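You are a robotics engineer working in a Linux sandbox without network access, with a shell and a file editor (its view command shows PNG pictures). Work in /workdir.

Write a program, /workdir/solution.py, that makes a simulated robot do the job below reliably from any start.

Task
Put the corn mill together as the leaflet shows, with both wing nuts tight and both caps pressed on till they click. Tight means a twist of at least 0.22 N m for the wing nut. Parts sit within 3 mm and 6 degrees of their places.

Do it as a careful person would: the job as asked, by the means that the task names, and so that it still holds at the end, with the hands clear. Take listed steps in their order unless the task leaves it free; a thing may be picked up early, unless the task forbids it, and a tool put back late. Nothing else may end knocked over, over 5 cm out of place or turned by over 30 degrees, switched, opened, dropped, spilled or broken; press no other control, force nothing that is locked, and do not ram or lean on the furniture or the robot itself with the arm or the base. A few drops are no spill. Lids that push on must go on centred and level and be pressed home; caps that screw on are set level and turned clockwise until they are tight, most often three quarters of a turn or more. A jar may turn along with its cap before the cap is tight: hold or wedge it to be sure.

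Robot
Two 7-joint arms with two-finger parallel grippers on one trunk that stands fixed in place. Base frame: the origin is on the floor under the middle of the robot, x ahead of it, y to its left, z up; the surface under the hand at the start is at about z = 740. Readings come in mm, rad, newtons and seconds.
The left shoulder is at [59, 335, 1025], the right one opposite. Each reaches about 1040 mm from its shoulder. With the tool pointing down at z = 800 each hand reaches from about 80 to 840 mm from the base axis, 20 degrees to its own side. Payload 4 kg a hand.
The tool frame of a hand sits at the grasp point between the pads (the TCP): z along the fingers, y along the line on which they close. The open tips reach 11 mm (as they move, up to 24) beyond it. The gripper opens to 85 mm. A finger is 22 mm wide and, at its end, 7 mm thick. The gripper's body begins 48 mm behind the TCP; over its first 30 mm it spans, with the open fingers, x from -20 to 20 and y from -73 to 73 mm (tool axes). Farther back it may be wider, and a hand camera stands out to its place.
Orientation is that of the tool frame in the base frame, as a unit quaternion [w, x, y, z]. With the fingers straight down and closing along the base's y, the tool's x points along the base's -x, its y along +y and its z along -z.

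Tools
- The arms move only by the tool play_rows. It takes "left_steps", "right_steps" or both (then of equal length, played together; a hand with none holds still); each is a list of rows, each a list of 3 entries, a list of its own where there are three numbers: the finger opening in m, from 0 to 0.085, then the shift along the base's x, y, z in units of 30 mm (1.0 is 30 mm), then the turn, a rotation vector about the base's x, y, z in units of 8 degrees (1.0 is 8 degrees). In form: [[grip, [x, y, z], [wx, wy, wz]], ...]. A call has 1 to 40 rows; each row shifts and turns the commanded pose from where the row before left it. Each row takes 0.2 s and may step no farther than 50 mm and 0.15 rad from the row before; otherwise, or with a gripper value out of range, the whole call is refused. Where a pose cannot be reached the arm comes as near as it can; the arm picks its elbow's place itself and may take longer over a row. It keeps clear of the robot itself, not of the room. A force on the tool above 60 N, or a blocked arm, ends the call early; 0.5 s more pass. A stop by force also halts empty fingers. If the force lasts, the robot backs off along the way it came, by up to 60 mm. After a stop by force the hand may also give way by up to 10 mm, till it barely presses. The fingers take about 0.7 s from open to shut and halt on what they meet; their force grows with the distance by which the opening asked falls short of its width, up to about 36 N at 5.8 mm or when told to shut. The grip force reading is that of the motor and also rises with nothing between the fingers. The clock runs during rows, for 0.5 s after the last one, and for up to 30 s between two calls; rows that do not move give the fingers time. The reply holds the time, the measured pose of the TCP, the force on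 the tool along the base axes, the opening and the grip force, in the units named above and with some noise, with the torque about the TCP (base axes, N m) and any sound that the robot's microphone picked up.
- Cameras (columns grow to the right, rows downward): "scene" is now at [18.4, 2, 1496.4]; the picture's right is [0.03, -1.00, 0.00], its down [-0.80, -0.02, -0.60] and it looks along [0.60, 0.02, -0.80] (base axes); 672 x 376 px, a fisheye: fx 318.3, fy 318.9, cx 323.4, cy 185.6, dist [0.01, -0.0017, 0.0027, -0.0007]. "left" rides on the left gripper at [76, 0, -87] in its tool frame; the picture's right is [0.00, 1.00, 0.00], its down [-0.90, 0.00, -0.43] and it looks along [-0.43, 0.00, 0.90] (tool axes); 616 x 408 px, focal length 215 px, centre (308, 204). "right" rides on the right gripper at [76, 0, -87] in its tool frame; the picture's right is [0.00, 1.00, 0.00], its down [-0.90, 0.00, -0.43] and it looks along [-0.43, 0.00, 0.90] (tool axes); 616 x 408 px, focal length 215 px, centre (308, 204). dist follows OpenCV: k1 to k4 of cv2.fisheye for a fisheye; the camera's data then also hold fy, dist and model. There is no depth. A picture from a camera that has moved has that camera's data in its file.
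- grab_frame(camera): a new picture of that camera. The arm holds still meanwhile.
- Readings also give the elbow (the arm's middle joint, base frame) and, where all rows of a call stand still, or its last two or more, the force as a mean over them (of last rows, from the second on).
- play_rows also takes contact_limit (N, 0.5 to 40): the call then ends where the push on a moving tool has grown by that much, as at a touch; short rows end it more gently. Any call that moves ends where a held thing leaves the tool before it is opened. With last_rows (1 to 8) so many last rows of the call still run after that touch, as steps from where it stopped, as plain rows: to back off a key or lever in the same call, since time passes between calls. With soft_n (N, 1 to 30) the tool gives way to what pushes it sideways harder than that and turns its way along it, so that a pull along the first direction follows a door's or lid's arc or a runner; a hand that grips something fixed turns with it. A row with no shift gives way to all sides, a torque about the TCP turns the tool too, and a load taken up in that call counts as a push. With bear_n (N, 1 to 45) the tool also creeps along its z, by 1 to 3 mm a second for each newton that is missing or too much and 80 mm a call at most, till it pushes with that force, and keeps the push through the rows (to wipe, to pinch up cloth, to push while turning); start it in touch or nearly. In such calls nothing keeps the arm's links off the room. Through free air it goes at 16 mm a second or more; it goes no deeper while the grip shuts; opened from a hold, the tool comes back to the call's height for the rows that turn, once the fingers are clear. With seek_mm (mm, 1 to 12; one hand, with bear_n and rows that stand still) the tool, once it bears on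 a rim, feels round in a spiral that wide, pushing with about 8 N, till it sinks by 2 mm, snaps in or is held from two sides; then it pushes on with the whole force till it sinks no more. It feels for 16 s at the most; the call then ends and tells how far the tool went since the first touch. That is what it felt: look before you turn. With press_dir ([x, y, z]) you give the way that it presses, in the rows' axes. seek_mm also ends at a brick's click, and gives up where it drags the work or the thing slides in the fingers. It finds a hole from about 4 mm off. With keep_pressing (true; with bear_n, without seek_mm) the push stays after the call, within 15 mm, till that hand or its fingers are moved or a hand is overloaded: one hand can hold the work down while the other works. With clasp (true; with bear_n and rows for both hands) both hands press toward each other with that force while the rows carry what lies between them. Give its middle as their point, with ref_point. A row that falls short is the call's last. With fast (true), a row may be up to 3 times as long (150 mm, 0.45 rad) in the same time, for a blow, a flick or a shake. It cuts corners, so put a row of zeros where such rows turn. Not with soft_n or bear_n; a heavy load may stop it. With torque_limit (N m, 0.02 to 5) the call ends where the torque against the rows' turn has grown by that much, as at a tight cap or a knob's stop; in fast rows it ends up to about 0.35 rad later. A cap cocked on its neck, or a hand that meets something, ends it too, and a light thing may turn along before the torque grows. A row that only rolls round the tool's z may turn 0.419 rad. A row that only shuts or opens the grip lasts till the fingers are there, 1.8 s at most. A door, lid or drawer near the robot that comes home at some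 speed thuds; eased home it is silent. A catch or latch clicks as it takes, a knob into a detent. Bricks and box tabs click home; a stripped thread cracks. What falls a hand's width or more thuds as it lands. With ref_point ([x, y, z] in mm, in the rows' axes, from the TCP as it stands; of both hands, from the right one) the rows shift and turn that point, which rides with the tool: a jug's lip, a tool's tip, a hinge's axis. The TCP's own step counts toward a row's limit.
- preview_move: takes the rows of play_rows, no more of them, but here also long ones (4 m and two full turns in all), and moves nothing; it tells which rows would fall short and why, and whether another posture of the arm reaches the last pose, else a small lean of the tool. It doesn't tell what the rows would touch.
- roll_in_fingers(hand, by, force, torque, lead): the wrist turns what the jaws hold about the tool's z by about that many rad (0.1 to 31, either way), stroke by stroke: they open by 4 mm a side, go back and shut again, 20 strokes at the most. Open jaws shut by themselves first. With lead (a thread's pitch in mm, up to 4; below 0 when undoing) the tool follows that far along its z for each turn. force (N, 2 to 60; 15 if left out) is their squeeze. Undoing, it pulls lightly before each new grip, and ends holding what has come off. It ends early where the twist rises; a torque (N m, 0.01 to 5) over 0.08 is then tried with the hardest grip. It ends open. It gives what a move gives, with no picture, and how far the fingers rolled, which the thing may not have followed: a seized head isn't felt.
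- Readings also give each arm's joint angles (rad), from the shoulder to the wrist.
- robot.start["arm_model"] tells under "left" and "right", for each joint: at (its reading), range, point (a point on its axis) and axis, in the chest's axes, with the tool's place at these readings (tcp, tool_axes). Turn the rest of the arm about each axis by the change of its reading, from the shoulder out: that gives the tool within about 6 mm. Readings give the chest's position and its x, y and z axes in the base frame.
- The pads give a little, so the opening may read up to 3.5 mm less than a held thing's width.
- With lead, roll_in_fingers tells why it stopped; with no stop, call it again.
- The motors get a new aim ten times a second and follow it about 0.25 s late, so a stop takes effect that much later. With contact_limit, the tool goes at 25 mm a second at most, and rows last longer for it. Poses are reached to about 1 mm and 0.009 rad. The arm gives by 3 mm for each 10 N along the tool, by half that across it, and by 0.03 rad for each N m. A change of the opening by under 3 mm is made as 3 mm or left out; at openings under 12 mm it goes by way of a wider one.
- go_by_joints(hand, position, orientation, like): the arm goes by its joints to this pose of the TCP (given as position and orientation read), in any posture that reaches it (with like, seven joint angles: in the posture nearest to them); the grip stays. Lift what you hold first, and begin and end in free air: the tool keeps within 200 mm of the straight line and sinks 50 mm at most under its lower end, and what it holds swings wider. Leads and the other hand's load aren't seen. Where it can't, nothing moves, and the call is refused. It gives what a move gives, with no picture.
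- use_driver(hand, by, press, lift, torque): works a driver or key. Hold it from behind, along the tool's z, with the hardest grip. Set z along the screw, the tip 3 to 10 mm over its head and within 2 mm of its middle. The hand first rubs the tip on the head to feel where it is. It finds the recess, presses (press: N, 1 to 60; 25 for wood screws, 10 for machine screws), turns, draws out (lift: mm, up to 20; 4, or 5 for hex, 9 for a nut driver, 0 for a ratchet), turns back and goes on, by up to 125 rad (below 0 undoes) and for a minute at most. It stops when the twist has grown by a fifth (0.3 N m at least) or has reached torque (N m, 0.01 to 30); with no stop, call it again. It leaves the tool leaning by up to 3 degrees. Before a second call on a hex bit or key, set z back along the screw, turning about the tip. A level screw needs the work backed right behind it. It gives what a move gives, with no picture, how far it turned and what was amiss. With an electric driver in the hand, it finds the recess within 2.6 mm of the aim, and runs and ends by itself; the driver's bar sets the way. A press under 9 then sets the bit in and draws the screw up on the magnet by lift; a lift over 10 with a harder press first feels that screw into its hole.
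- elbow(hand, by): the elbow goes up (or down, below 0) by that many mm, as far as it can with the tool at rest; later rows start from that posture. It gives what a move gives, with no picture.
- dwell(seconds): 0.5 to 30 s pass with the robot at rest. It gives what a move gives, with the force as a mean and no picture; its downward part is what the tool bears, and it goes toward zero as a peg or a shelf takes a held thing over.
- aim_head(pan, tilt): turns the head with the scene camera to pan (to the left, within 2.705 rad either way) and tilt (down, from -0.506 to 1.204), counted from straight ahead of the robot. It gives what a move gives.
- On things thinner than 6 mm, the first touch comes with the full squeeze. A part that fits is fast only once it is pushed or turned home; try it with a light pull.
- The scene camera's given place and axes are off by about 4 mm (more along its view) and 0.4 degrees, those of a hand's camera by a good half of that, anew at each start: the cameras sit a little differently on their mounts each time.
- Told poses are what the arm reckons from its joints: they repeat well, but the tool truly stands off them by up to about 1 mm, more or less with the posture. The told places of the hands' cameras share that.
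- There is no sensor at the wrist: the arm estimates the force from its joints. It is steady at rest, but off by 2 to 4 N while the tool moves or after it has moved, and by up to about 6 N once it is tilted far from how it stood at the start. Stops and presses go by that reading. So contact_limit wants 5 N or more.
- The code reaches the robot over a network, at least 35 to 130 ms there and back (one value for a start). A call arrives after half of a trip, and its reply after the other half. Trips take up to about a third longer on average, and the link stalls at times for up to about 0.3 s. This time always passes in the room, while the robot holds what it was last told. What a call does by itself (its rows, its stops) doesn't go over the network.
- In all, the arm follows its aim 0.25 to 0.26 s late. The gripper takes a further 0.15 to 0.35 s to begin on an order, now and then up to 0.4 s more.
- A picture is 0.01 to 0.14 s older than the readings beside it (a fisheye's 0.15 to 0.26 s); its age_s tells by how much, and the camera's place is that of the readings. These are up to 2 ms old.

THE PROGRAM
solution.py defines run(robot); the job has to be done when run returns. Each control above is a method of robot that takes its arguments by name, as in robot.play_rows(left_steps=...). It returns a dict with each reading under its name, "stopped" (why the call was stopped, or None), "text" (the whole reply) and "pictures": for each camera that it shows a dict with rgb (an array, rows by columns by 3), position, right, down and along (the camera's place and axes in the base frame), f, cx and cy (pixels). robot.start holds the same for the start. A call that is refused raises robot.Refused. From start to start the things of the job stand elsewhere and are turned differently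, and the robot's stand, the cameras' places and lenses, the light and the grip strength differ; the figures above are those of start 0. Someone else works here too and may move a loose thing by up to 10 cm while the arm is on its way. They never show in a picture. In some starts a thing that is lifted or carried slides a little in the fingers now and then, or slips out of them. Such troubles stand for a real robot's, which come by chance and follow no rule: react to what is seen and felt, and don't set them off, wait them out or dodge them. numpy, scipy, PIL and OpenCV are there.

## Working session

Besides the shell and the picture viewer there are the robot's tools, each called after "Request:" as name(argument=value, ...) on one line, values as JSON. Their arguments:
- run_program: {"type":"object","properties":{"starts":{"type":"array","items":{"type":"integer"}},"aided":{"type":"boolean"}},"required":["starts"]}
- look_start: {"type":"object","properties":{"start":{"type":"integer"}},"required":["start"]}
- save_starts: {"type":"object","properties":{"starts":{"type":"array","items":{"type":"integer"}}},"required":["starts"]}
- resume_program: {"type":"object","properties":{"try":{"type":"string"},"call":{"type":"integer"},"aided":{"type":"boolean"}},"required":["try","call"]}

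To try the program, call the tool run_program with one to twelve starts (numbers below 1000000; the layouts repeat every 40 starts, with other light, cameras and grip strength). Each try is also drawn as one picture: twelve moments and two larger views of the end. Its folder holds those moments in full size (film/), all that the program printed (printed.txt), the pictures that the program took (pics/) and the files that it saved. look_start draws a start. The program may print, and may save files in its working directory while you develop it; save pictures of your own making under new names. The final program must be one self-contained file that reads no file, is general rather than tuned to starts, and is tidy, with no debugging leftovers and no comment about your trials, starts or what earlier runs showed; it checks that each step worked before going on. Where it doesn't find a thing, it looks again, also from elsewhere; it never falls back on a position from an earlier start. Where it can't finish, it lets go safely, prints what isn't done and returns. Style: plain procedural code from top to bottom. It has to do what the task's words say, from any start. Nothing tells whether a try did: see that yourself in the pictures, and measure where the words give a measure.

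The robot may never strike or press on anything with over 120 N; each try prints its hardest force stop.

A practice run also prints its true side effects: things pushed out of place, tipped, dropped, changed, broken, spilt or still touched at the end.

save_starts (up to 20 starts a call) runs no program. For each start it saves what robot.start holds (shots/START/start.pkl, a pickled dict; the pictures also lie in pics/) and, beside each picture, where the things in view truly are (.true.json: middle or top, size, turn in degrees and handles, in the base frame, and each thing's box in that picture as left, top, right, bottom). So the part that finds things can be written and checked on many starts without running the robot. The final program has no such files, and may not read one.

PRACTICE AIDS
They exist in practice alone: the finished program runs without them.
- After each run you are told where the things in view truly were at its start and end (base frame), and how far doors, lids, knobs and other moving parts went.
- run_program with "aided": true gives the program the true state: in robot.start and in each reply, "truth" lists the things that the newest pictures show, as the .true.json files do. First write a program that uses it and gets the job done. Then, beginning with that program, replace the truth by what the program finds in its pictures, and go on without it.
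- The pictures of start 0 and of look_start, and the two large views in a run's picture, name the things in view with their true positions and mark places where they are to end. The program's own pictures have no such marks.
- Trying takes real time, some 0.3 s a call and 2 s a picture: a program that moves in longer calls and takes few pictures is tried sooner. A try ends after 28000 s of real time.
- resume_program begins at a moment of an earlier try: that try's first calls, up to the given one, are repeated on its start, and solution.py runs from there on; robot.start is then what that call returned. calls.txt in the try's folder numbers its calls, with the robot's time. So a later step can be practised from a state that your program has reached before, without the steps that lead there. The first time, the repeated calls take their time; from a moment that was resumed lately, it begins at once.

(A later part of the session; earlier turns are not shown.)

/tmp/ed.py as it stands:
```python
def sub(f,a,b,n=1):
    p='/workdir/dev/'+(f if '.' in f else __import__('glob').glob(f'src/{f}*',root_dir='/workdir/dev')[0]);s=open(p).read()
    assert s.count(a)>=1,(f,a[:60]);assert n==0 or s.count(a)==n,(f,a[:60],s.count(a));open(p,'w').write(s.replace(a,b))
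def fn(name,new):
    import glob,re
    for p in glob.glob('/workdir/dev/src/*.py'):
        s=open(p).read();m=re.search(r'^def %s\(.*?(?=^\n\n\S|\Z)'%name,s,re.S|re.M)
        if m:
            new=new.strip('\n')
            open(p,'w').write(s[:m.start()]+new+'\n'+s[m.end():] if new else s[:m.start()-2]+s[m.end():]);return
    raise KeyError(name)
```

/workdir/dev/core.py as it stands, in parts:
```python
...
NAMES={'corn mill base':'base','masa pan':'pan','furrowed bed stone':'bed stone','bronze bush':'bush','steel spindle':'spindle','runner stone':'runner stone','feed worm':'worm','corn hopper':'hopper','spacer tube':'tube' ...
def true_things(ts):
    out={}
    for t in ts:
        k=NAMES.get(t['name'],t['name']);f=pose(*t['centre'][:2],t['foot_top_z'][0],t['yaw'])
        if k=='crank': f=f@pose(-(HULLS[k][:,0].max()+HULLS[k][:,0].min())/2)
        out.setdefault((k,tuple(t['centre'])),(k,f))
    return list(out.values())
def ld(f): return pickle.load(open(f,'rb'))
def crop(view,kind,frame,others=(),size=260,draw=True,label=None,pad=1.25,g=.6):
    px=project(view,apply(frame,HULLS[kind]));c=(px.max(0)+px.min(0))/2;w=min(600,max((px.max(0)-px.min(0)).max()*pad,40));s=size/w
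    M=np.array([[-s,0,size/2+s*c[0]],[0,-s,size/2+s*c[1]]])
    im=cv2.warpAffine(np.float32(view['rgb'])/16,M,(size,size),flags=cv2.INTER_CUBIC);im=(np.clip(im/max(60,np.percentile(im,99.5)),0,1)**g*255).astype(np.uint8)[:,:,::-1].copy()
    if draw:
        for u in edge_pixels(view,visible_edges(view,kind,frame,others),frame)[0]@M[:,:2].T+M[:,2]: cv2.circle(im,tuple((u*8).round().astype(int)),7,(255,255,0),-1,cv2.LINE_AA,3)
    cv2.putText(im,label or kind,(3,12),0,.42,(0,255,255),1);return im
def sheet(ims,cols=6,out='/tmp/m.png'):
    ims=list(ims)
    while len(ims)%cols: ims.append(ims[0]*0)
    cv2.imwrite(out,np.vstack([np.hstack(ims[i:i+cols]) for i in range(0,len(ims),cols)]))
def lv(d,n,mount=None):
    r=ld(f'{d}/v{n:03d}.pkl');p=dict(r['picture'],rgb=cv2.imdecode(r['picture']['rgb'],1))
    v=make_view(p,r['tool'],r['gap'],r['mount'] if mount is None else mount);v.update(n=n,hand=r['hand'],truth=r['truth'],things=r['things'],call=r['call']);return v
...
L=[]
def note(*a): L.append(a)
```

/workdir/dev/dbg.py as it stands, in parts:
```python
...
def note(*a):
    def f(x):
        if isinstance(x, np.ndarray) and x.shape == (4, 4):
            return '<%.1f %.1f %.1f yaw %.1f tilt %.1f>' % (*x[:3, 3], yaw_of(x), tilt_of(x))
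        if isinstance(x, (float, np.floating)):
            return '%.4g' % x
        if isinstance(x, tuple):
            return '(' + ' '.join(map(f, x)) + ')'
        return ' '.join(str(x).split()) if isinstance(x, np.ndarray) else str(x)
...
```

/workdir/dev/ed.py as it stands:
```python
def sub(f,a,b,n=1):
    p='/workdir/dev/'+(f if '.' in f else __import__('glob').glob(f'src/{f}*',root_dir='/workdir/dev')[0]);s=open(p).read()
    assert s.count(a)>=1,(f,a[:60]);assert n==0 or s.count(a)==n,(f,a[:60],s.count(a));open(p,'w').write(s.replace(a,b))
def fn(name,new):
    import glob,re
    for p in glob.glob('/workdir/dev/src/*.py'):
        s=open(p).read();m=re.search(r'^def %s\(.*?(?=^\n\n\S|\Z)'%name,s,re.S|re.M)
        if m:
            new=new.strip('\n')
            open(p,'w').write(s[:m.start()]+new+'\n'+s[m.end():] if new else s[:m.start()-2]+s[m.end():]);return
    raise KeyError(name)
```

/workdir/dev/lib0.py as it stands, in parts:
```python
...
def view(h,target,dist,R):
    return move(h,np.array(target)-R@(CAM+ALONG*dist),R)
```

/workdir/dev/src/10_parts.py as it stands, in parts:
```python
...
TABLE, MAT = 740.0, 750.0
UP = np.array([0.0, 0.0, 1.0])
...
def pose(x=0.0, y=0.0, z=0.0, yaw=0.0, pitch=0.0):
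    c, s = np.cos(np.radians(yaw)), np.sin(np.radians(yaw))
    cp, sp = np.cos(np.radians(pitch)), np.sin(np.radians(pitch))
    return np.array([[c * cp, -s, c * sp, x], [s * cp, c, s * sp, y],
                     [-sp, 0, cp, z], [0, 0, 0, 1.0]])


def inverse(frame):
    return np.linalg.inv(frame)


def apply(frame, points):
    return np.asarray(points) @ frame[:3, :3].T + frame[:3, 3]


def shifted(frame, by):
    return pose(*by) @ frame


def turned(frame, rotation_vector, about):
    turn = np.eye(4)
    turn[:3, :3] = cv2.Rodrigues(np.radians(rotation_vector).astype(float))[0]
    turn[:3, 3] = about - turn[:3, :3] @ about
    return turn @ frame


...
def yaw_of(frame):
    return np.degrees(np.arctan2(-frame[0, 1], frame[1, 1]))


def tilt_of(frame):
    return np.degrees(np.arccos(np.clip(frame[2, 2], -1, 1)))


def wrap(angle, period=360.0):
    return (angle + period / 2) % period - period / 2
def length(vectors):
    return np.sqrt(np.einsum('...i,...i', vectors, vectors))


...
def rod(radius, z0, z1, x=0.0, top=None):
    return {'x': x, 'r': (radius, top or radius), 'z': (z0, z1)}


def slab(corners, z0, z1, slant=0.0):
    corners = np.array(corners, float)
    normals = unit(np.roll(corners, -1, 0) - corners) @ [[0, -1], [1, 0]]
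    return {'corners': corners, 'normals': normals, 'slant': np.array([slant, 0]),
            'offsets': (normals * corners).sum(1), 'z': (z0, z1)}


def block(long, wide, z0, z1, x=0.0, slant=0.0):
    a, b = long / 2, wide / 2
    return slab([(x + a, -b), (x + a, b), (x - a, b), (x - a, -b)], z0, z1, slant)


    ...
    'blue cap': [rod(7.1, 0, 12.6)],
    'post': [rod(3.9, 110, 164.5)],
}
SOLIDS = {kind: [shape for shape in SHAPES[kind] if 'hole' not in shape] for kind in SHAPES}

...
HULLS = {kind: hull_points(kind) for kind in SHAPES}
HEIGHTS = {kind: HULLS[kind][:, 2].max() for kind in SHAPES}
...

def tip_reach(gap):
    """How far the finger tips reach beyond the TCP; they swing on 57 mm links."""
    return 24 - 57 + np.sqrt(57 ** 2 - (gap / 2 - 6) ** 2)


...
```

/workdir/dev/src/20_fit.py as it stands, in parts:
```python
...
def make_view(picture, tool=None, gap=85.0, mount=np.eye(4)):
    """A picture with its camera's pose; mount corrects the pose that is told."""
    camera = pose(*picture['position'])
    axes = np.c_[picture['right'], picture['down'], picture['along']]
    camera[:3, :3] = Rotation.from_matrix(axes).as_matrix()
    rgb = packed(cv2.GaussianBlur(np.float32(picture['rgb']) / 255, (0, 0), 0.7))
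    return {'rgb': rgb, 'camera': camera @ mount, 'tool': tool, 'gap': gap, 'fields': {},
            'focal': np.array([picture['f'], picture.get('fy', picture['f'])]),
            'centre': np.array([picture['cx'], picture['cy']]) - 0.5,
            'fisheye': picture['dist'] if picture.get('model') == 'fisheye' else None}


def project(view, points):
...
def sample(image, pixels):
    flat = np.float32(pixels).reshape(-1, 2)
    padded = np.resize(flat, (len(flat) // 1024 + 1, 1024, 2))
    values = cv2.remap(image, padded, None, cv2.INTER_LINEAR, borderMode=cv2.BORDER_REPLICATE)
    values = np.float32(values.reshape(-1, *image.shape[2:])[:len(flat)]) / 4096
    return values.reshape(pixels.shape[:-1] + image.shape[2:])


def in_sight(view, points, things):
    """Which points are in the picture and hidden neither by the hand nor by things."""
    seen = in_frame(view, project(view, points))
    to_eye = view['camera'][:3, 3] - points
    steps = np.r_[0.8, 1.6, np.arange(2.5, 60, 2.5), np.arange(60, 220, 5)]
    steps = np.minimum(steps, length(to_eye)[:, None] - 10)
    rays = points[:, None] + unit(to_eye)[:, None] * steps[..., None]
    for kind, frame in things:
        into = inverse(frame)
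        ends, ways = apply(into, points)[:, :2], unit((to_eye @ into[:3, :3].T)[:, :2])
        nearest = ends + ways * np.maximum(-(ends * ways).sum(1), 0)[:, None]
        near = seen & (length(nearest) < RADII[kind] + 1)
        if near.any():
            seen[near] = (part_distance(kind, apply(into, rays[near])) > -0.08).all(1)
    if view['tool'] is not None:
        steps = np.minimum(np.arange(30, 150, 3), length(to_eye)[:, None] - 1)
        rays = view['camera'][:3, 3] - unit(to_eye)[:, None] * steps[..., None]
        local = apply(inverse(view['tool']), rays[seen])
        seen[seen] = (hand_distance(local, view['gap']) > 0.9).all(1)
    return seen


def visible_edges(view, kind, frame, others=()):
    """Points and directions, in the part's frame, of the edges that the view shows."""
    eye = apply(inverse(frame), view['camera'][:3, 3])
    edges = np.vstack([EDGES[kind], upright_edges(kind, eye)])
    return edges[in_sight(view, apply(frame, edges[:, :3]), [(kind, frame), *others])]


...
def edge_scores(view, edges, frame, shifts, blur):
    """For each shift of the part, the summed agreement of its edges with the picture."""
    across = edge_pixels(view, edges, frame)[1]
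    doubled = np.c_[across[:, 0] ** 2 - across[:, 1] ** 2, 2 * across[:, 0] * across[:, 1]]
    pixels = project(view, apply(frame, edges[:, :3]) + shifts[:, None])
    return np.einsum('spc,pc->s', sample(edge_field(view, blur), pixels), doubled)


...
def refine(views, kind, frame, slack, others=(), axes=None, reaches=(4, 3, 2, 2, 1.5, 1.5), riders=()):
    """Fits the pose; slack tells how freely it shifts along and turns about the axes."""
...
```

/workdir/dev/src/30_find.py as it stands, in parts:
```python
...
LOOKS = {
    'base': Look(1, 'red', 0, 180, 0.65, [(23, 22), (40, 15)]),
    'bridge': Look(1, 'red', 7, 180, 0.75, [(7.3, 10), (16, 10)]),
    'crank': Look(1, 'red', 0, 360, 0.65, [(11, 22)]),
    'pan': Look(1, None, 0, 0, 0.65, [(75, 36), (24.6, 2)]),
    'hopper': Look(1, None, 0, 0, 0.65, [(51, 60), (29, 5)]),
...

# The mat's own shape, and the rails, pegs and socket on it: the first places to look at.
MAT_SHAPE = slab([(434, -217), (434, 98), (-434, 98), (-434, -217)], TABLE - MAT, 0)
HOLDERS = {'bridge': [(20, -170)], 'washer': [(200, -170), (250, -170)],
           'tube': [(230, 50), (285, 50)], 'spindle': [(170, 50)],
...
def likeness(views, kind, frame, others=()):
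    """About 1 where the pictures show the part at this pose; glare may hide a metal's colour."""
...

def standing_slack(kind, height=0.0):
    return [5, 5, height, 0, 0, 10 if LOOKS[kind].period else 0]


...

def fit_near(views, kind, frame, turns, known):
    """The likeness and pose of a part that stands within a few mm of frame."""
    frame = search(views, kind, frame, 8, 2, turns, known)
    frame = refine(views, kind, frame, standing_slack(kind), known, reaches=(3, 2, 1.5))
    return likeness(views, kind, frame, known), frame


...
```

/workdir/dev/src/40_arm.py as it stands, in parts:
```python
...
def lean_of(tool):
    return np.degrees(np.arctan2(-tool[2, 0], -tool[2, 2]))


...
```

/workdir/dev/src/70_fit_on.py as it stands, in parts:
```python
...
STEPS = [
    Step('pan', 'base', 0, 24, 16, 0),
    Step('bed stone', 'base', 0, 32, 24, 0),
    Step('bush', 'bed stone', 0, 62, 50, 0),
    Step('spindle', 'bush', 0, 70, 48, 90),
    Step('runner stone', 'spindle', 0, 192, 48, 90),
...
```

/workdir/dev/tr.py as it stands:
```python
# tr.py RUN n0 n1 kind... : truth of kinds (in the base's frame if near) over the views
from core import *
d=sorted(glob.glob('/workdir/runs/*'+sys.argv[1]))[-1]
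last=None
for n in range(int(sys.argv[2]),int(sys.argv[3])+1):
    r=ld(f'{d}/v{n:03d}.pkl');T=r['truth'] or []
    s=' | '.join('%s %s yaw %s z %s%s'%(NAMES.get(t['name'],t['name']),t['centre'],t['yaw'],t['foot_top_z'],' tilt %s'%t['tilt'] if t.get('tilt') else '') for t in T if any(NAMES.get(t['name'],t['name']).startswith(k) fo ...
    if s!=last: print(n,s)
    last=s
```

```bash
cd /workdir/dev; export OMP_NUM_THREADS=1; python3 - <<'E'
from core import *
ims=[]
for r,b,y in (('020_start6',(496,91),-88),('020_start10',(572,56),-97)):
    for n in (2,3):
        v=lv('/workdir/runs/'+r,n);M=pose(*b,745,y)
        u,w=np.meshgrid(np.arange(130,470,.55),np.arange(160,-40,-.55))
        im=sample(v['rgb'],project(v,apply(M,np.dstack([u,w,u*0]))))
        ims.append((np.clip(im/np.percentile(im,99.5),0,1)**.7*255).astype(np.uint8)[:,:,::-1])
sheet(ims,2)
E
```

```text
(no output)
```

View /tmp/m.png

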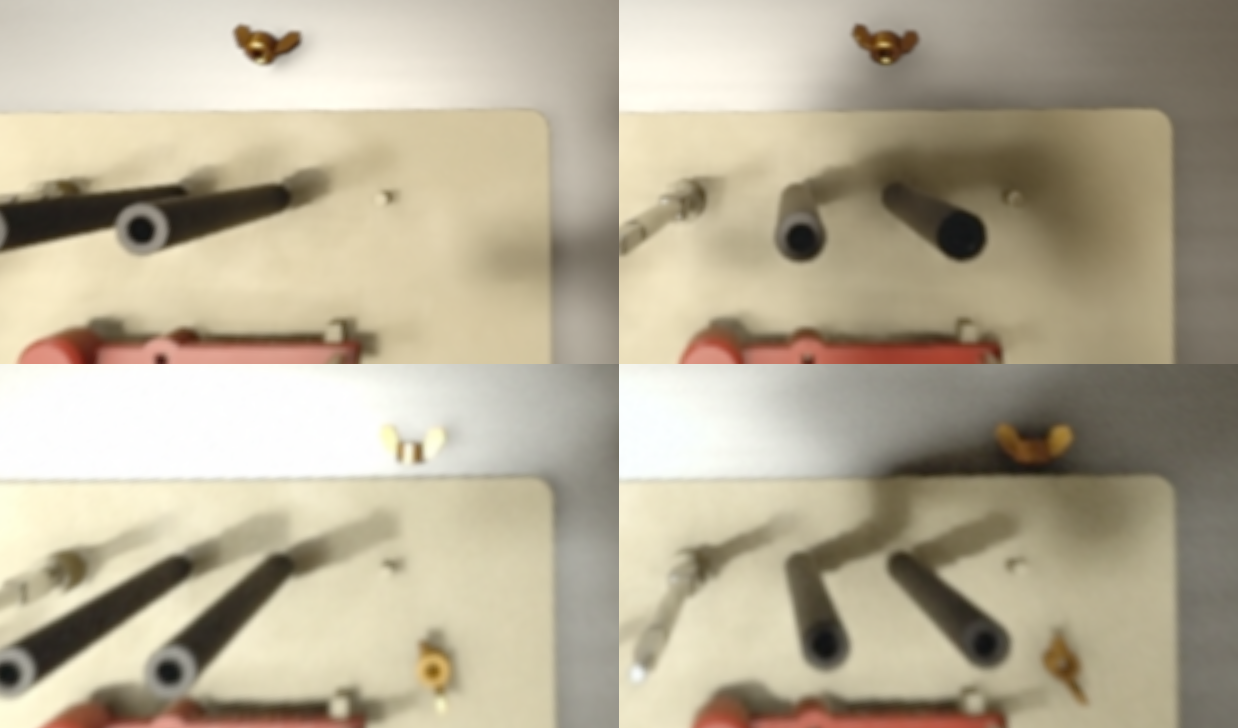

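```bash
cd /workdir/dev; export OMP_NUM_THREADS=1; cat > stats.py <<'E'
# stats.py PREFIX : per step, the heights at which lowering stopped (s = sought), and the true offset at hover
from core import *
rows={}
for d in sorted(glob.glob(f'/workdir/runs/{sys.argv[1]}*')):
    s=d.split('start')[1];step=None
    for l in open(d+'/log.txt'):
        w=l.split()
        if l.startswith('== step'): step=int(w[2].rstrip('h'));r=rows.setdefault(step,{}).setdefault(s,[])
        elif l.startswith('   lower'): r.append('%.0f'%(float(w[3])-STEPS[step].seat))
        elif l.startswith('   sought'): r.append('s%.0f'%(float(w[1])-STEPS[step].seat))
        elif l.startswith('TROUBLE'): r.append('T')
        elif l.startswith('   missed'): r.append('M')
        elif l.startswith('   load') and float(w[3])>2.2: r.append('slide%.0f'%float(w[3]))
for k in sorted(rows):
    easy=[v[0] for v in rows[k].values() if len(v)==1]
    print(k,STEPS[k].kind,'easy',','.join(easy),'|',' ; '.join(s+': '+' '.join(v[:12]) for s,v in rows[k].items() if len(v)!=1))
E
python3 stats.py 021; W=170 ./st 021_start13 13 100 | grep -E "nut|twist|TWIST" | tail -22
```

```text
0 pan easy -0,0,0,1,0,-1,0 | 0: slide3 -2 ; 19: slide3 -1 ; 2: slide4 -2
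1 bed stone easy 0 | 0: 9 9 ; 19: 7 7 ; 2: 8 8 ; 3: 8 8 ; 4: 9 9 s9 9 s9 9 s9 9 s-1 ; 5: 9 9 ; 7: 9 9 ; 8: 9 9 ; 9: 9 9 s9 9 s9 9 s9 9 s9 T 9 9
2 bush easy -0,-0,0,-0,-0,0,-0,-0,-0,0 | 
3 spindle easy -0,0,0,0,-0,-0,0,-0 | 19: T 35 s34 34 s32 31 s7 8 s6 T T ; 3: T 0
4 runner stone easy 2,-0,0,0,0,1 | 0: T -0 ; 2: T 6 6 s2 ; 4: T 5 5 s4 4 s2
5 worm easy -0,-1,0,-0,-0 | 13: T M 104 104 s104 104 s104 104 s104 104 s104 T ; 3: T -1 ; 4: 104 104 s104 104 s104 104 s104 104 s104 T 104 104 ; 9: 104 104 s103 103 s103 103 s103 104 s103 T 104 104
6 hopper easy -0,0,-0,-1,-0 | 13: 13 13 s-1 ; 4: M M 25 24 s12 12 s11 12 s10 10 s11 T ; 7: slide4 1
7 tube easy 0,-0,0,0,-0,-0,0,0 | 
8 tube easy -0,0,-0,-0,0,-0,-0,-0 | 
9 bridge easy 0,-0,-0,0,-0,0,-0 | 4: 53 53 s53 53 s53 53 s53 53 s53 T 53 53
10 bush easy 0,-0 | 0: 11 -0 ; 2: slide2 -2 ; 5: 45 45 s38 38 s9 8 s8 8 s-0 ; 7: T -0 ; 8: 12 12 s-0
11 washer easy 2,1,1,2,1,1 | 0: M 16 2
12 washer easy 2,2,2,1,1 | 0: M M M T M M M M T M M M ; 13: 16 16 s2
13 wing nut easy -0,-2 | 2: T T T ; 3: T T T ; 7: 6 -1 ; 8: M M M M T M M M M T M M
14 wing nut easy -0 | 7: 5 5 s4 4 s3 3
15 crank easy -0 | 7: slide2 0
16 black cap easy 2,0 | 
17 grip easy -2 | 7: 42 41 s-4
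18 blue cap easy -1 | 7: M -2
   sight wing nut [110, 111] 1.02 [0.27 0.6 ] <457.0 -316.1 750.0 yaw 145.6> [-0.53 0.23 0. ]
   gripped wing nut 112 16.8 moved [-0.37 0.18 0. ] held [-4.45 -0.55 29.34] [-4.12 -0.53 29.99] 0.47
== step 13h wing nut call 347 t 728.8
   measured wing nut 115 [-0.84 0.03 0. ] <-98.1 -0.8 157.2 yaw -134.9> 0.28
   nut 116 <599.8 145.8 907.5 yaw 98.2> 0.32
   nut 117 <599.9 145.8 907.8 yaw 99.0> 0.31
   nut 118 <599.8 145.9 907.6 yaw 99.3> 0.26
   nut 119 <600.0 145.9 906.9 yaw 100.9> 0.26
   nut 120 <600.1 145.9 906.6 yaw 101.8> 0.25
   nut 121 <600.0 145.9 905.9 yaw 96.9> 0.26
   nut 122 <600.1 145.8 905.2 yaw 97.8> 0.28
   nut 123 <600.0 145.9 904.4 yaw 97.9> 0.26
   nut 124 <600.0 145.8 904.0 yaw 99.4> 0.25
   nut 125 <600.0 145.8 903.8 yaw 100.8> 0.22
   nut 126 <599.9 145.8 903.8 yaw 100.2> 0.21
   nut 127 <600.0 145.8 903.7 yaw 103.8> 0.18
      twist 0.22 16.8
      twist 0.39 17.2
   TWIST 0.43
   nut 128 <599.9 145.9 904.2 yaw 93.8> 0.12
    raise Trouble('a wing nut binds before it is down')
<run_path>.Trouble: a wing nut binds before it is down
```

```bash
cd /workdir/dev; export OMP_NUM_THREADS=1; cat > bias.py <<'E'
# error of the believed place of the held part against the base, at hover, in the tool's level axes
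from core import *
out={}
for d in sorted(glob.glob(f'/workdir/runs/{sys.argv[1]}*')):
    for l in open(d+'/log.txt'):
        w=l.split()
        if l.startswith('== step'): step=int(w[2].rstrip('h'))
        if l.startswith('   load'):
            n=int(w[1]);r=ld(f'{d}/v{n:03d}.pkl')
            try: nx=ld(f'{d}/v{n+1:03d}.pkl')['things']
            except Exception: continue
            k=STEPS[step].kind
            t=[t for t in r['things'] if t['kind']==k and 'held' in t and not t['fitted']][0];f=r['tool']@t['held']
            T=true_things(r['truth'] or []);c=[g for kk,g in T if kk==k];b=[g for kk,g in T if kk=='base']
            if not c or not b: continue
            g=min(c,key=lambda g:length(g[:3,3]-f[:3,3]));e=(g-f)[:3,3]-(b[0]-nx[0]['pose'])[:3,3]
            if length(e)<6: out.setdefault(k,[]).append((round(lean_of(r['tool'])),*(pose(yaw=yaw_of(r['tool']))[:3,:3].T@e).round(1)))
for k,v in out.items():
    a=np.array(v);print(k,'mean',a[:,1:].mean(0),'sd',a[:,1:].std(0),'x by lean',' '.join('%d:%.1f'%(l,x) for l,x,_,_ in sorted(v)))
E
python3 bias.py 021
```

```text
bed stone mean [-0.07 -0.09 -0.34] sd [0.51 0.45 0.4 ] x by lean -10:-0.6 0:-0.9 0:-0.7 0:-0.4 0:-0.2 0:0.1 0:0.1 0:0.2 0:0.3 0:0.5 0:0.8
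bush mean [-0.11 -0.14 -0.02] sd [0.72 0.68 0.34] x by lean -10:-0.5 -10:-0.5 -10:0.6 -1:-0.1 0:-0.5 0:-0.2 0:0.0 0:0.0 0:0.4 0:0.8 0:1.5 10:-2.0 10:-0.6 10:-0.5 10:-0.3 10:0.0 10:0.0
spindle mean [-0.89  0.1  -0.  ] sd [0.53 0.69 0.27] x by lean -20:-0.9 -10:-1.4 -10:-0.2 0:-0.8 0:0.0 10:-1.7 10:-1.1 10:-0.6 20:-1.3
runner stone mean [-0.47  0.08 -1.01] sd [0.44 0.67 1.63] x by lean 30:-1.3 30:-0.9 30:-0.6 30:-0.4 30:-0.4 30:-0.3 30:-0.1 30:0.2
worm mean [-0.44  0.14  0.25] sd [0.94 0.43 0.36] x by lean -30:0.1 -30:0.5 -20:-0.3 -20:0.3 20:-1.3 20:-1.0 30:-2.2 30:-1.8 30:-1.0 30:-0.5 30:-0.1 30:0.5 30:1.1
hopper mean [ 0.41  0.66 -0.7 ] sd [1.21 0.78 0.43] x by lean -30:0.7 -30:1.1 -30:1.8 -30:2.2 30:-1.9 30:-0.5 30:-0.4 30:-0.2 30:0.9
tube mean [ 0.36 -0.38  0.07] sd [1.16 0.68 0.43] x by lean -30:-1.2 -30:0.2 -20:0.8 -20:1.0 -20:1.2 -20:1.8 -10:-2.0 -10:-0.9 -10:-0.5 -10:0.2 -10:1.4 0:-0.8 0:0.2 0:0.4 20:1.9 20:2.1
bridge mean [-0.03 -0.05 -0.44] sd [0.46 0.71 0.34] x by lean -10:-0.6 0:-0.7 0:-0.6 10:-0.2 10:-0.1 10:0.1 10:0.2 10:0.5 10:0.5 10:0.6
washer mean [-0.18 -0.25 -0.05] sd [0.44 0.35 0.32] x by lean -10:-1.1 -10:-0.4 -10:-0.2 -10:0.2 0:-0.8 0:-0.6 0:-0.4 0:-0.1 0:-0.0 0:0.1 0:0.2 0:0.2 10:0.5
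pan mean [ 2.2 -0.1 -5.2] sd [0. 0. 0.] x by lean 0:2.2
wing nut mean [-1.   0.9  0. ] sd [0. 0. 0.] x by lean 10:-1.0
crank mean [-0.6  0.2 -0.3] sd [0.6 0.7 0. ] x by lean 0:-1.2 10:-0.0
grip mean [ 1.65 -0.4   0.15] sd [0.25 0.7  0.25] x by lean 10:1.4 10:1.9
```

```bash
cd /workdir/dev; export OMP_NUM_THREADS=1; grep -E "^== step 1[5-8] |sight (bl|gr|cr)" ../runs/021_start7/log.txt | cut -c1-110 | head -20; python3 - <<'E'
from core import *
ims=[]
for r,n,x0,y0 in (('021_start0',90,-120,-20),('021_start8',95,130,80)):
    d='/workdir/runs/'+r;v=lv(d,n);M=ld(d+'/ck5.pkl')[0]['mat'];print(r,'eye',apply(inverse(M),v['camera'][:3,3]))
    W=470 if x0<0 else 300
    u,w=np.meshgrid(np.arange(x0,x0+470,.4),np.arange(y0,y0-190,-.4))
    im=sample(v['rgb'],project(v,apply(M,np.dstack([u,w,u*0]))))
    im=(np.clip(im/np.percentile(im,99.5),0,1)**1.2*255).astype(np.uint8)[:,:,::-1].copy()
    for x in range(-100,600,50):
        for y in range(-200,100,50):
            p=(int((x-x0)/.4),int((y0-y)/.4));cv2.drawMarker(im,p,(255,0,0),0,7,1);cv2.putText(im,f'{x},{y}',(p[0]+3,p[1]-3),0,.3,(255,0,0))
    ims.append(im)
sheet(ims,1)
E
```

```text
== step 15 crank call 523 t 1120
   sight crank [142] 1.26 [0.82] <451.6 -337.7 750.0 yaw -114.5 tilt 0.0> [0.4 0.05 0. ]
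   sight crank [142, 143] 1.22 [0.82 0.77] <451.6 -337.8 750.0 yaw -114.6 tilt 0.0> [ 0.01 -0.05 0. ]
== step 16 black cap call 542 t 1150
   sight black cap [148] 0.93 [0.73] <424.7 -29.4 750.0 yaw -0.0 tilt 0.0> [-0.73 0.19 0. ]
   sight black cap [148, 149] 0.81 [0.73 0.54] <424.6 -29.5 750.0 yaw -0.0 tilt 0.0> [-0.08 -0.12 0. ]
== step 17 grip call 566 t 1187
   sight grip [155] 1.02 [0.73] <403.6 -239.1 750.0 yaw -0.0 tilt 0.0> [-0.11 -0.65 0. ]
   sight grip [155, 156] 0.99 [0.73 0.7 ] <403.8 -239.1 750.0 yaw -0.0 tilt 0.0> [ 0.19 -0.07 0. ]
== step 18 blue cap call 588 t 1230
   sight blue cap [162] 1.09 [0.79] <526.0 -305.8 750.0 yaw -0.0 tilt 0.0> [0.08 0.28 0. ]
   sight blue cap [162, 163] 0.59 [0.79 0.07] <526.1 -305.7 750.0 yaw -0.0 tilt 0.0> [0.13 0.1 0. ]
   sight blue cap [166] 1.1 [0.8] <535.3 -243.1 750.0 yaw -0.0 tilt 0.0> [ 0.12 -0.38 0. ]
   sight blue cap [166, 167] 1.08 [0.8 0.77] <535.3 -243.4 750.0 yaw -0.0 tilt 0.0> [ 0.03 -0.26 0. ]
   sight blue cap [168] 1.12 [0.81] <535.3 -242.6 750.0 yaw -0.0 tilt 0.0> [-0.08 0.75 0. ]
   sight blue cap [168, 169] 1.09 [0.81 0.78] <535.2 -242.9 750.0 yaw -0.0 tilt 0.0> [-0.1 -0.23 0. ]
021_start0 eye [ 123.99 -111.97  207.06]
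021_start8 eye [378.69 -19.42 224.85]
```

View /tmp/m.png

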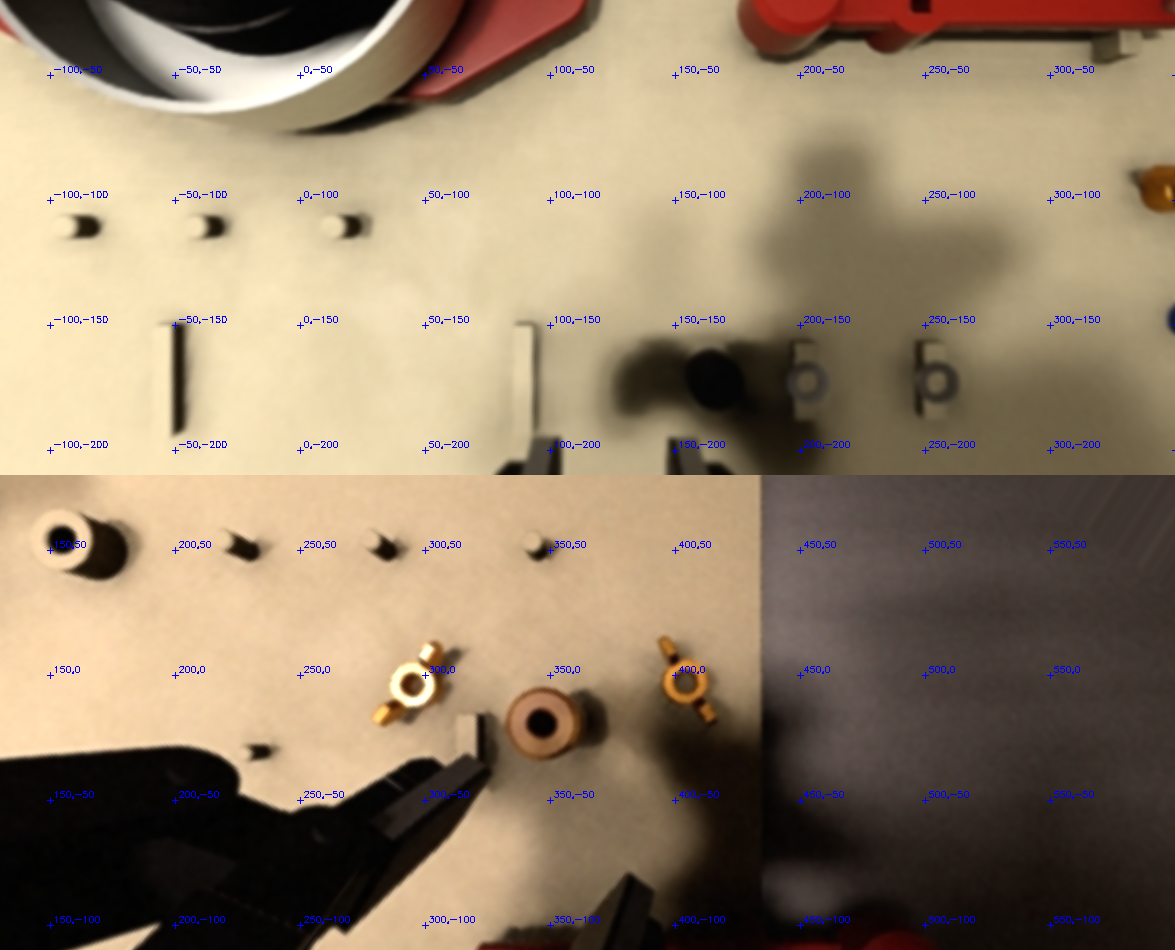

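```bash
cd /workdir/dev; export OMP_NUM_THREADS=1; cat > slid.py <<'E'
# true change of the held part's middle in the tool frame between grip and hover, against what was seen
from core import *
for d in sorted(glob.glob(f'/workdir/runs/{sys.argv[1]}*')):
    for l in open(d+'/log.txt'):
        w=l.split()
        if l.startswith('== step'): step=int(w[2].rstrip('h'))
        if l.startswith('   gripped'): g=int([x for x in w if x.isdigit()][0])
        if l.startswith('   load'):
            k=STEPS[step].kind;P=[]
            for n in (g,int(w[1])):
                r=ld(f'{d}/v{n:03d}.pkl');c=[t for t in r['truth'] or [] if NAMES.get(t['name'])==k]
                if c:
                    t=min(c,key=lambda t:length(t['centre']-r['tool'][:3,3]));P.append((apply(inverse(r['tool']),t['centre']),t['tilt']))
            if len(P)==2 and (length(P[1][0]-P[0][0])>1.9 or abs(P[1][1]-P[0][1])>1 or float(w[3])>1.6): print(d[-7:],k,g,w[1],'true',(P[1][0]-P[0][0]).round(1),'tilt',P[0][1],P[1][1],'seen',' '.join(w[3:]))
E
python3 slid.py 021;  python3 tr.py 021_start2 50 53 runner spindle bed; python3 tr.py 021_start4 50 54 runner spindle bed
```

```text
_start0 pan 19 20 true [-0.3 -0.7  2.9] tilt 0 2 seen 3.02 [-0.87 -0.07 1.78] [-0.01 -0.83 0.01] 0.55
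_start0 runner stone 50 51 true [-0.4  0.3 -0.1] tilt 0 0 seen 1.88 [-0.91 -0.47 -0.03] [ 0.18 -1.32 -0.14] 0.66
start13 pan 19 20 true [-0.1 -0.   2.3] tilt 1 3 seen 1.46 [-0.21 -0.08 0.92] [ 0.13 -0.37 0. ] 0.56
start13 worm 64 65 true [ 0.4  0.2 -0.7] tilt 0 0 seen 1.96 [ 1.44 0.09 -1.19] [0.02 0.5 0. ] 0.65
start19 pan 19 20 true [-0.6  0.4  2.2] tilt 0 2 seen 3.15 [ 0.13 -0.17 1.18] [ 0.25 1.4 -0. ] 0.53
start19 spindle 60 61 true [-7.2  2.6 11.3] tilt 2 1 seen 1.02 [ 0.82 -0.09 0.58] [0.02 0.36 0.11] -0.08
_start2 pan 19 20 true [-1.3 -0.1  2.4] tilt 0 3 seen 3.5 [-0.77 -0.3 1.29] [ 0.22 1.34 -0. ] 0.5
_start2 spindle 37 38 true [ 0.2 -0.4 -0. ] tilt 0 0 seen 2.03 [-1.84 0.46 0.63] [-0.15 -0.97 0.46] 0.48
_start2 runner stone 50 51 true [ 3.1 -0.2  5.5] tilt 0 2 seen 1.54 [ 0.6 -0.11 -1.36] [ 0.04 -0.03 -0.17] 0.07
_start2 hopper 62 63 true [-0.1  0.5 -0.2] tilt 1 2 seen 1.86 [ 1.34 -0.13 0.62] [0.15 1.79 0. ] 0.55
_start2 bridge 80 81 true [ 0.7 -0.2 -0.2] tilt 0 0 seen 1.99 [ 0.48 -0.34 0.19] [ 0. -0.81 0.03] 0.69
_start2 bush 86 87 true [-0.4 -0.8 -0.5] tilt 0 0 seen 2.31 [-1.72 0.04 1.26] [-0.02 -3.13 0. ] 0.57
_start3 pan 19 20 true [ 0.4 -0.   2.9] tilt 1 3 seen 1.33 [-0.01 -0.01 0.99] [ 0.13 -0.22 0.01] 0.54
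_start4 pan 19 20 true [0.8 0.1 2.5] tilt 0 3 seen 1.39 [-0.1 -0.36 0.66] [-0.15 0.43 0. ] 0.47
_start4 bed stone 25 26 true [0.3 0.4 0.5] tilt 0 0 seen 1.92 [ 0.17 -0.09 -0.16] [ 0.09 -1.77 0. ] 0.53
_start4 runner stone 50 51 true [2.9 0.6 3.1] tilt 0 1 seen 1.57 [ 1.05 -0.45 -0.35] [ 0.11 0.52 -0.48] 0.25
_start4 bridge 106 107 true [ 0.4  0.5 -0.1] tilt 0 0 seen 1.62 [ 0.1 0.21 -0.04] [-0.05 -0.78 0.11] 0.62
_start4 bridge 115 116 true [-0.   0.3  0.4] tilt 0 0 seen 1.64 [ 0.46 -0.09 0.58] [ 0.03 -0.46 -0. ] 0.61
_start4 bridge 124 125 true [-0.4  0.8  0.6] tilt 0 0 seen 2.04 [-0.19 0.24 -0.18] [-0.06 -0.9 0.03] 0.65
_start5 pan 19 20 true [ 0.5 -0.2  2.7] tilt 0 2 seen 2.16 [-0.29 -0.11 1.41] [ 0.09 0.5 -0. ] 0.57
_start5 runner stone 43 44 true [-0.  -0.2  0.5] tilt 0 1 seen 2.12 [0.39 0.63 0.14] [-0.24 -0.18 1.67] 0.64
_start7 hopper 55 56 true [0.5 0.1 0.6] tilt 1 1 seen 3.52 [-0.77 0.42 -2.59] [-0.37 -1.72 0. ] 0.77
_start7 bush 86 87 true [-0.5  0.3 -0. ] tilt 1 1 seen 1.75 [-0.55 -0.03 1.66] [-0.01 -0. 0. ] 0.57
_start7 wing nut 104 105 true [-466.7  182.7  105.9] tilt 0 0 seen 1.86 [ 0.14 -0.12 -0.45] [ 0.03 -3.02 1.21] 0.28
_start7 crank 144 145 true [ 0.2 -0.2  0.3] tilt 0 0 seen 2.36 [ 1.25 -0.07 -0.39] [-0.07 1.46 -0.02] 0.62
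_start8 pan 19 20 true [-0.4 -0.6  3.1] tilt 0 2 seen 1.1 [0.5 0.06 0.06] [0.09 0.69 0. ] 0.21
_start9 pan 19 20 true [0.7 0.3 2.6] tilt 0 3 seen 1.22 [-0.33 -0.55 0.73] [ 0.23 0.02 -0. ] 0.53
50 bed stone [519.0, 127.0, 793.0] yaw 98.0 z [774.0, 812.0] | spindle [518.0, 126.0, 870.0] yaw -85.0 z [798.0, 942.0] | runner stone [323.0, 499.0, 769.0] yaw -148.0 z [750.0, 788.0]
51 bed stone [519.0, 127.0, 793.0] yaw 98.0 z [774.0, 812.0] | spindle [518.0, 126.0, 870.0] yaw -85.0 z [798.0, 942.0] | runner stone [519.0, 128.0, 975.0] yaw 4.0 z [954.0, 996.0] tilt 2
52 bed stone [519.0, 127.0, 793.0] yaw 98.0 z [774.0, 812.0] | spindle [520.0, 126.0, 870.0] yaw -85.0 z [798.0, 942.0] tilt 1 | runner stone [520.0, 126.0, 817.0] yaw 5.0 z [798.0, 836.0]
53 bed stone [519.0, 126.0, 793.0] yaw 94.0 z [774.0, 812.0] | spindle [521.0, 125.0, 870.0] yaw -86.0 z [798.0, 942.0] tilt 2 | runner stone [520.0, 126.0, 817.0] yaw 4.0 z [798.0, 836.0]
50 bed stone [463.0, 149.0, 793.0] yaw 5.0 z [774.0, 812.0] | spindle [464.0, 148.0, 870.0] yaw -88.0 z [798.0, 942.0] | runner stone [247.0, 471.0, 769.0] yaw -169.0 z [750.0, 788.0]
51 bed stone [463.0, 149.0, 793.0] yaw 5.0 z [774.0, 812.0] | spindle [464.0, 148.0, 870.0] yaw -88.0 z [798.0, 942.0] | runner stone [465.0, 149.0, 977.0] yaw 94.0 z [957.0, 996.0] tilt 1
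52 bed stone [463.0, 149.0, 793.0] yaw 5.0 z [774.0, 812.0] | spindle [467.0, 147.0, 870.0] yaw -87.0 z [798.0, 942.0] tilt 3 | runner stone [465.0, 148.0, 817.0] yaw 94.0 z [798.0, 837.0] tilt 1
53 bed stone [464.0, 148.0, 793.0] yaw 3.0 z [774.0, 812.0] | spindle [465.0, 147.0, 870.0] yaw -78.0 z [798.0, 942.0] tilt 2 | runner stone [465.0, 148.0, 817.0] yaw 102.0 z [798.0, 837.0]
54 bed stone [464.0, 148.0, 793.0] yaw 4.0 z [774.0, 812.0] | spindle [464.0, 144.0, 870.0] yaw -78.0 z [798.0, 942.0] tilt 4 | runner stone [465.0, 147.0, 817.0] yaw 101.0 z [798.0, 836.0]
```

```bash
cd /workdir/dev; export OMP_NUM_THREADS=1; cat > t6.py <<'E'
from core import *
out={}
for d in sorted(glob.glob(f'/workdir/runs/{sys.argv[1]}*')):
    for l in open(d+'/log.txt'):
        w=l.split()
        if l.startswith('== step'): step=int(w[2].rstrip('h'))
        if l.startswith('   load'):
            k=STEPS[step].kind
            for n in (int(w[1]),int(w[1])+1):
                try: v=lv(d,n)
                except Exception: continue
                t=min([t for t in v['things'] if t['kind']==k and 'held' in t and not t['fitted']],key=lambda t:length((t['pose']-v['tool'])[:3,3]));f=v['tool']@t['held']
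                o=[(x['kind'],x['pose']) for x in v['things'] if x['fitted']]
                drops=np.arange(-6,12.1,.5);e=visible_edges(v,k,f,o);s=edge_scores(v,e,f,-drops[:,None]*UP,0.5)/max(len(e),12)
                g=s.max()-s[abs(drops)<=1].max()
                out.setdefault(k,[]).append('%.1f'%drops[s.argmax()]+('(%s:%d %.2f+%.2f)'%(d.split('start')[1],n,s.max()-g,g) if g>0.02 else ''))
for k,v in out.items(): print(k,' '.join(v))
for r,a,b in (('021_start13',116,128),('021_start7',108,140)):
    for n in range(a,b+1,2):
        v=lv('/workdir/runs/'+r,n);c=[t for t in v['things'] if t['kind']=='wing nut' and t['fitted']]
        t=min(c,key=lambda t:length((t['pose']-v['tool'])[:3,3]))
        if length((t['pose']-v['tool'])[:3,3])>60: continue
        o=[(x['kind'],x['pose']) for x in v['things'] if x['fitted'] and x is not t]
        zs=np.arange(897,909.1,.5);best=[]
        for turn in range(0,180,4):
            f=pose(*t['pose'][:2,3],903,turn);e=visible_edges(v,'wing nut',f,o);s=edge_scores(v,e,f,(zs-903)[:,None]*UP,0.5)/len(e);best.append((s.max().round(2),zs[s.argmax()],turn))
        T=[(x['foot_top_z'],x['yaw']%180) for x in v['truth'] if x['name']=='wing nut' and length(x['centre']-t['pose'][:3,3])<30]
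        print(r,n,*max(best),T)
E
python3 t6.py 021
```

```text
pan 4.0(0:20 0.48+0.17) -1.0 5.0(13:20 0.51+0.15) 0.5 4.5(19:20 0.28+0.10) -0.5 5.5(2:20 0.29+0.14) -1.0 5.5(3:20 0.42+0.24) 1.0 5.0(4:20 0.46+0.18) -1.0 5.5(5:20 0.38+0.08) -0.5 2.0 0.5 4.0(8:20 0.22+0.06) -0.5 4.5(9:20 0.40+0.23) -0.5
bed stone 1.0 0.0 0.5 0.5 -0.5 -1.5 1.0 0.5 0.5 -0.5 1.0 1.0 0.0 0.0 0.0 0.0 0.5 -0.5 0.5 0.0 0.5 0.5
bush 1.5 -0.5 0.0 1.5 -2.0(13:32 0.37+0.02) 0.5 0.0 0.0 1.5(19:32 0.45+0.02) 2.0(19:33 0.37+0.04) -1.5 0.5 0.0 1.0 0.5 1.0 0.0 1.0 0.5 3.0(4:36 0.20+0.04) 1.0 0.5 0.0 3.0(5:81 0.17+0.08) 0.0 1.0 0.5 0.5 -1.5 1.0 -1.0 -1.0 -0.5 0.5
spindle 0.5 1.5 0.0 0.5 11.0(19:61 -0.04+0.08) 12.0(19:62 0.11+0.06) 0.0 0.0 0.5 1.0 -2.5 0.0 -0.5 0.0 0.5 1.5 -0.5 0.0 0.0 0.5
runner stone 0.0 0.0 0.0 0.0 6.5(2:51 0.12+0.51) 6.5(2:52 0.09+0.51) 0.0 0.0 5.0(4:51 0.27+0.31) 5.0(4:52 0.27+0.19) 0.5 1.0 0.5 1.0 0.0 0.5 0.5 1.0
worm -0.5 -1.5 0.0 -0.5 0.0 1.0 1.0 -6.0(2:58 0.24+0.03) -0.5 0.0 0.0 0.5 -0.5 -0.5 0.5 0.5 0.0 0.0 0.0 1.5 0.0 0.5 0.5 0.5 -0.5 0.0
hopper -0.5 0.0 0.5 -0.5 -0.5 -1.5 -1.5 -1.0 -2.0 10.5(4:81 0.42+0.06) -0.5 -1.0 -3.5 -0.5 -2.0(7:56 0.58+0.09) -2.5(7:57 0.56+0.13) 0.0 0.0
tube 2.0 2.0 1.0 0.5 -1.5 -2.5 1.5 0.0 2.0(2:69 0.62+0.02) 1.0 2.0 -0.5 2.0 2.0 1.0 0.0 1.0 1.0 0.0 0.0 0.0 -1.0 0.0 -0.5 -0.5 0.5 2.0 0.0 0.0 0.0 1.0 8.0
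bridge 0.0 0.5 0.0 0.5 -1.0 0.0 0.5 0.0 1.5 2.0 3.0(4:116 0.61+0.04) 2.5 1.5 0.5 -0.5 0.5 0.5 0.5 0.5 0.0
washer 1.0 1.0 0.0 -5.5 0.0 -6.0(13:108 0.20+0.05) 0.0 1.0 0.5 -1.5 -0.5 -1.0 0.5 1.5 0.0 -1.0 0.0 0.0 2.0 0.0 0.5 10.0(7:100 0.16+0.05) -0.5 0.5 -0.5 0.0
wing nut 1.0 2.5 0.0 -6.0(5:102 0.39+0.11) 1.0 0.0 1.0 0.5 5.5(7:124 0.15+0.34) 5.5(7:125 0.08+0.44)
crank -0.5 -0.5 -0.5 -1.0
black cap 0.0 0.0 0.5 0.0
grip -1.0 -1.0 -0.5 -0.5
blue cap -1.0 -2.0(5:161 0.37+0.04) 1.5 1.5
021_start13 116 0.3 908.0 96 [([907.0, 927.0], 99.0)]
021_start13 118 0.3 906.5 96 [([905.0, 925.0], 98.0)]
021_start13 120 0.33 904.0 100 [([904.0, 924.0], 99.0)]
021_start13 122 0.27 904.0 100 [([903.0, 923.0], 99.0)]
021_start13 124 0.3 902.5 100 [([902.0, 922.0], 99.0)]
021_start13 126 0.24 899.5 100 [([900.0, 920.0], 98.0)]
021_start13 128 0.34 899.5 116 [([899.0, 919.0], 118.0)]
021_start7 108 0.38 905.0 100 []
021_start7 110 0.4 904.5 100 []
021_start7 112 0.38 902.5 100 []
021_start7 114 0.37 902.5 100 []
021_start7 116 0.38 900.5 100 []
021_start7 118 0.32 899.5 100 []
021_start7 120 0.3 900.0 0 []
021_start7 128 0.14 907.5 116 []
021_start7 130 0.49 906.5 80 []
021_start7 132 0.51 905.0 80 []
021_start7 134 0.46 903.5 80 []
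021_start7 136 0.49 902.5 80 []
021_start7 138 0.46 901.5 80 [([901.0, 921.0], 80.0)]
021_start7 140 0.44 900.0 80 [([900.0, 920.0], 80.0)]
```

```bash
cd /workdir/dev; cp -r src src_021; cat > /tmp/e1.py <<'E'
import sys;sys.path.insert(0,'/workdir/dev')
from ed import *
# ---- 10
sub('10','''def tilt_of(frame):
    return np.degrees(np.arccos(np.clip(frame[2, 2], -1, 1)))
''','''def heading_of(frame):
    """Like yaw_of, for a part that may be rolled about its x."""
    return np.degrees(np.arctan2(frame[1, 0], frame[0, 0]))


def roll_of(frame):
    return np.degrees(np.arctan2(frame[2, 1], frame[2, 2]))


def is_lying(frame):
    return frame[2, 2] < 0.8
''')
sub('10',"""    'post': [rod(3.9, 110, 164.5)],
""","""    'post': [rod(3.9, 110, 164.5)],
    'spindle top': [rod(4.9, 95, 110), block(7, 7, 110, 132.5), rod(2.8, 132.5, 143.5)],
""")
sub('10','''def tip_reach(gap):''','''def middle_of(kind, frame):
    return apply(frame, HEIGHTS[kind] / 2 * UP)


def lowest(kind, frame):
    return apply(frame, HULLS[kind])[:, 2].min()


def resting(kind, place, level, roll=0.0):
    """The pose of a part that rests on a level with its middle over place, rolled about its x."""
    frame = pose(*place[:2])
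    frame = turned(frame, [roll, 0, 0], middle_of(kind, frame))
    return shifted(frame, (level - lowest(kind, frame)) * UP)


def tip_reach(gap):''')
sub('dbg.py','def note(','''def tilt_of(frame):
    return np.degrees(np.arccos(np.clip(frame[2, 2], -1, 1)))


def note(''')
sub('dbg.py',"(*x[:3, 3], yaw_of(x), tilt_of(x))","(*x[:3, 3], heading_of(x), tilt_of(x))")
sub('core.py','L=[]\n','L=[]\ndef tilt_of(f): return np.degrees(np.arccos(np.clip(f[2,2],-1,1)))\n')
# ---- 20
sub('20',"'gap': gap, 'fields': {},","'gap': gap, 'load': [], 'fields': {},")
sub('20',"    for kind, frame in things:\n        into","    for kind, frame in [*things, *view['load']]:\n        into")
sub('20','hidden neither by the hand nor by things','hidden neither by the hand and its load nor by things')
fn('search','''
def search(views, kind, frame, span, step, turns=(0,), others=(), lifts=(0,)):
    """The best pose on a level grid of shifts round frame, with turns about the vertical and lifts."""
    line = np.arange(-span, span + 0.01, step)
    shifts = np.array(list(itertools.product(line, line, lifts)))
    best = (-np.inf, frame)
    for turn in turns:
        trial = turned(frame, turn * UP, middle_of(kind, frame))
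        edges = [visible_edges(view, kind, trial, others) for view in views]
        edges = [shown[::len(shown) // 150 + 1] for shown in edges]
        scores = sum(edge_scores(view, shown, trial, shifts, 1.2) for view, shown in zip(views, edges))
        scores = scores / max(sum(map(len, edges)), 12)
        if scores.max() > best[0]:
            best = (scores.max(), shifted(trial, shifts[scores.argmax()]))
    return best[1]
''')
# ---- 30
sub('30','''# The mat's own shape, and the rails, pegs and socket on it: the first places to look at.
MAT_SHAPE = slab([(434, -217), (434, 98), (-434, 98), (-434, -217)], TABLE - MAT, 0)
''','''# The rolls at which a part comes to rest when it has fallen over.
ROLLS = {'wing nut': (90, 128), 'bush': (72, 90, 180), 'worm': (90,), 'grip': (90, 180),
         'black cap': (90, 180), 'blue cap': (90, 180), 'tube': (90,), 'spindle': (90,)}

# The mat's own shape; its rails, pegs, socket and rest as (x, y, long, wide, high);
# and which of them hold which parts: the first places to look at.
MAT_SHAPE = slab([(434, -217), (434, 98), (-434, 98), (-434, -217)], TABLE - MAT, 0)
FIXTURES = [(-50, -170, 8, 44, 7), (90, -170, 8, 44, 7), (200, -170, 8, 30, 7), (250, -170, 8, 30, 7),
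            (-85, -110, 7, 7, 9), (-35, -110, 7, 7, 9), (20, -110, 7, 7, 10), (170, 50, 20, 20, 17),
            (230, 50, 7, 7, 11), (285, 50, 7, 7, 11), (335, 50, 7, 7, 10), (235, -30, 5, 5, 9),
            (320, -30, 8, 30, 15)]
''')
fn('standing_slack','''
def refine_resting(views, kind, frame, others, free=5.0, height=0.0):
    """Like refine, for a part that may shift by free and turn on what it rests on."""
    lying = is_lying(frame)
    turn = 2 * free if lying or LOOKS[kind].period else 0
    slack = [free, free, max(height, 0.5 * lying), 3 * lying, 0, turn]
    return refine(views, kind, frame, slack, others, pose(*middle_of(kind, frame), heading_of(frame)), (3, 2, 1.5))
''')
fn('fit_near','''
def fit_near(views, kind, frame, turns, known):
    """The likeness and pose of a part that rests within a few mm of frame."""
    frame = refine_resting(views, kind, search(views, kind, frame, 8, 2, turns, known), known)
    return likeness(views, kind, frame, known), frame
''')
E
python3 /tmp/e1.py; export OMP_NUM_THREADS=1; python3 - <<'E'
from core import *
ims=[]
for r,n,k in (('021_start7',148,'black cap'),('021_start7',149,'black cap'),('021_start7',153,'black cap'),('021_start7',154,'black cap'),('021_start0',91,'black cap'),('021_start5',149,'black cap'),('021_start7',166,'blue cap'),('021_start7',167,'blue cap'),('021_start0',91,'blue cap'),('021_start7',173,'blue cap'),('021_start0',91,'wing nut'),('021_start13',122,'wing nut'),('021_start7',132,'wing nut'),('021_start7',140,'wing nut'),('021_start8',96,'wing nut'),('021_start7',156,'grip'),('021_start7',158,'grip'),('021_start7',78,'bush')):
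    v=lv('/workdir/runs/'+r,n);t=min([t for t in v['things'] if t['kind']==k],key=lambda t:length((t['pose']-v['tool'])[:3,3]))
    ims.append(crop(v,k,t['pose'],size=200,draw=False,pad=1.5,label=str(n)))
sheet(ims,6)
print([(t['name'],t['size']) for t in lv('/workdir/runs/021_start7',149)['truth']+lv('/workdir/runs/021_start7',169)['truth']+lv('/workdir/runs/021_start8',96)['truth'] if 'cap' in t['name'] or 'nut' in t['name']])
E
```

```text
[('wing nut', [38.0, 17.0, 20.0]), ('wing nut', [38.0, 17.0, 20.0]), ('wing nut', [38.0, 17.0, 20.0]), ('wing nut', [38.0, 17.0, 20.0]), ('wing nut', [38.0, 17.0, 20.0]), ('wing nut', [38.0, 17.0, 20.0])]
```

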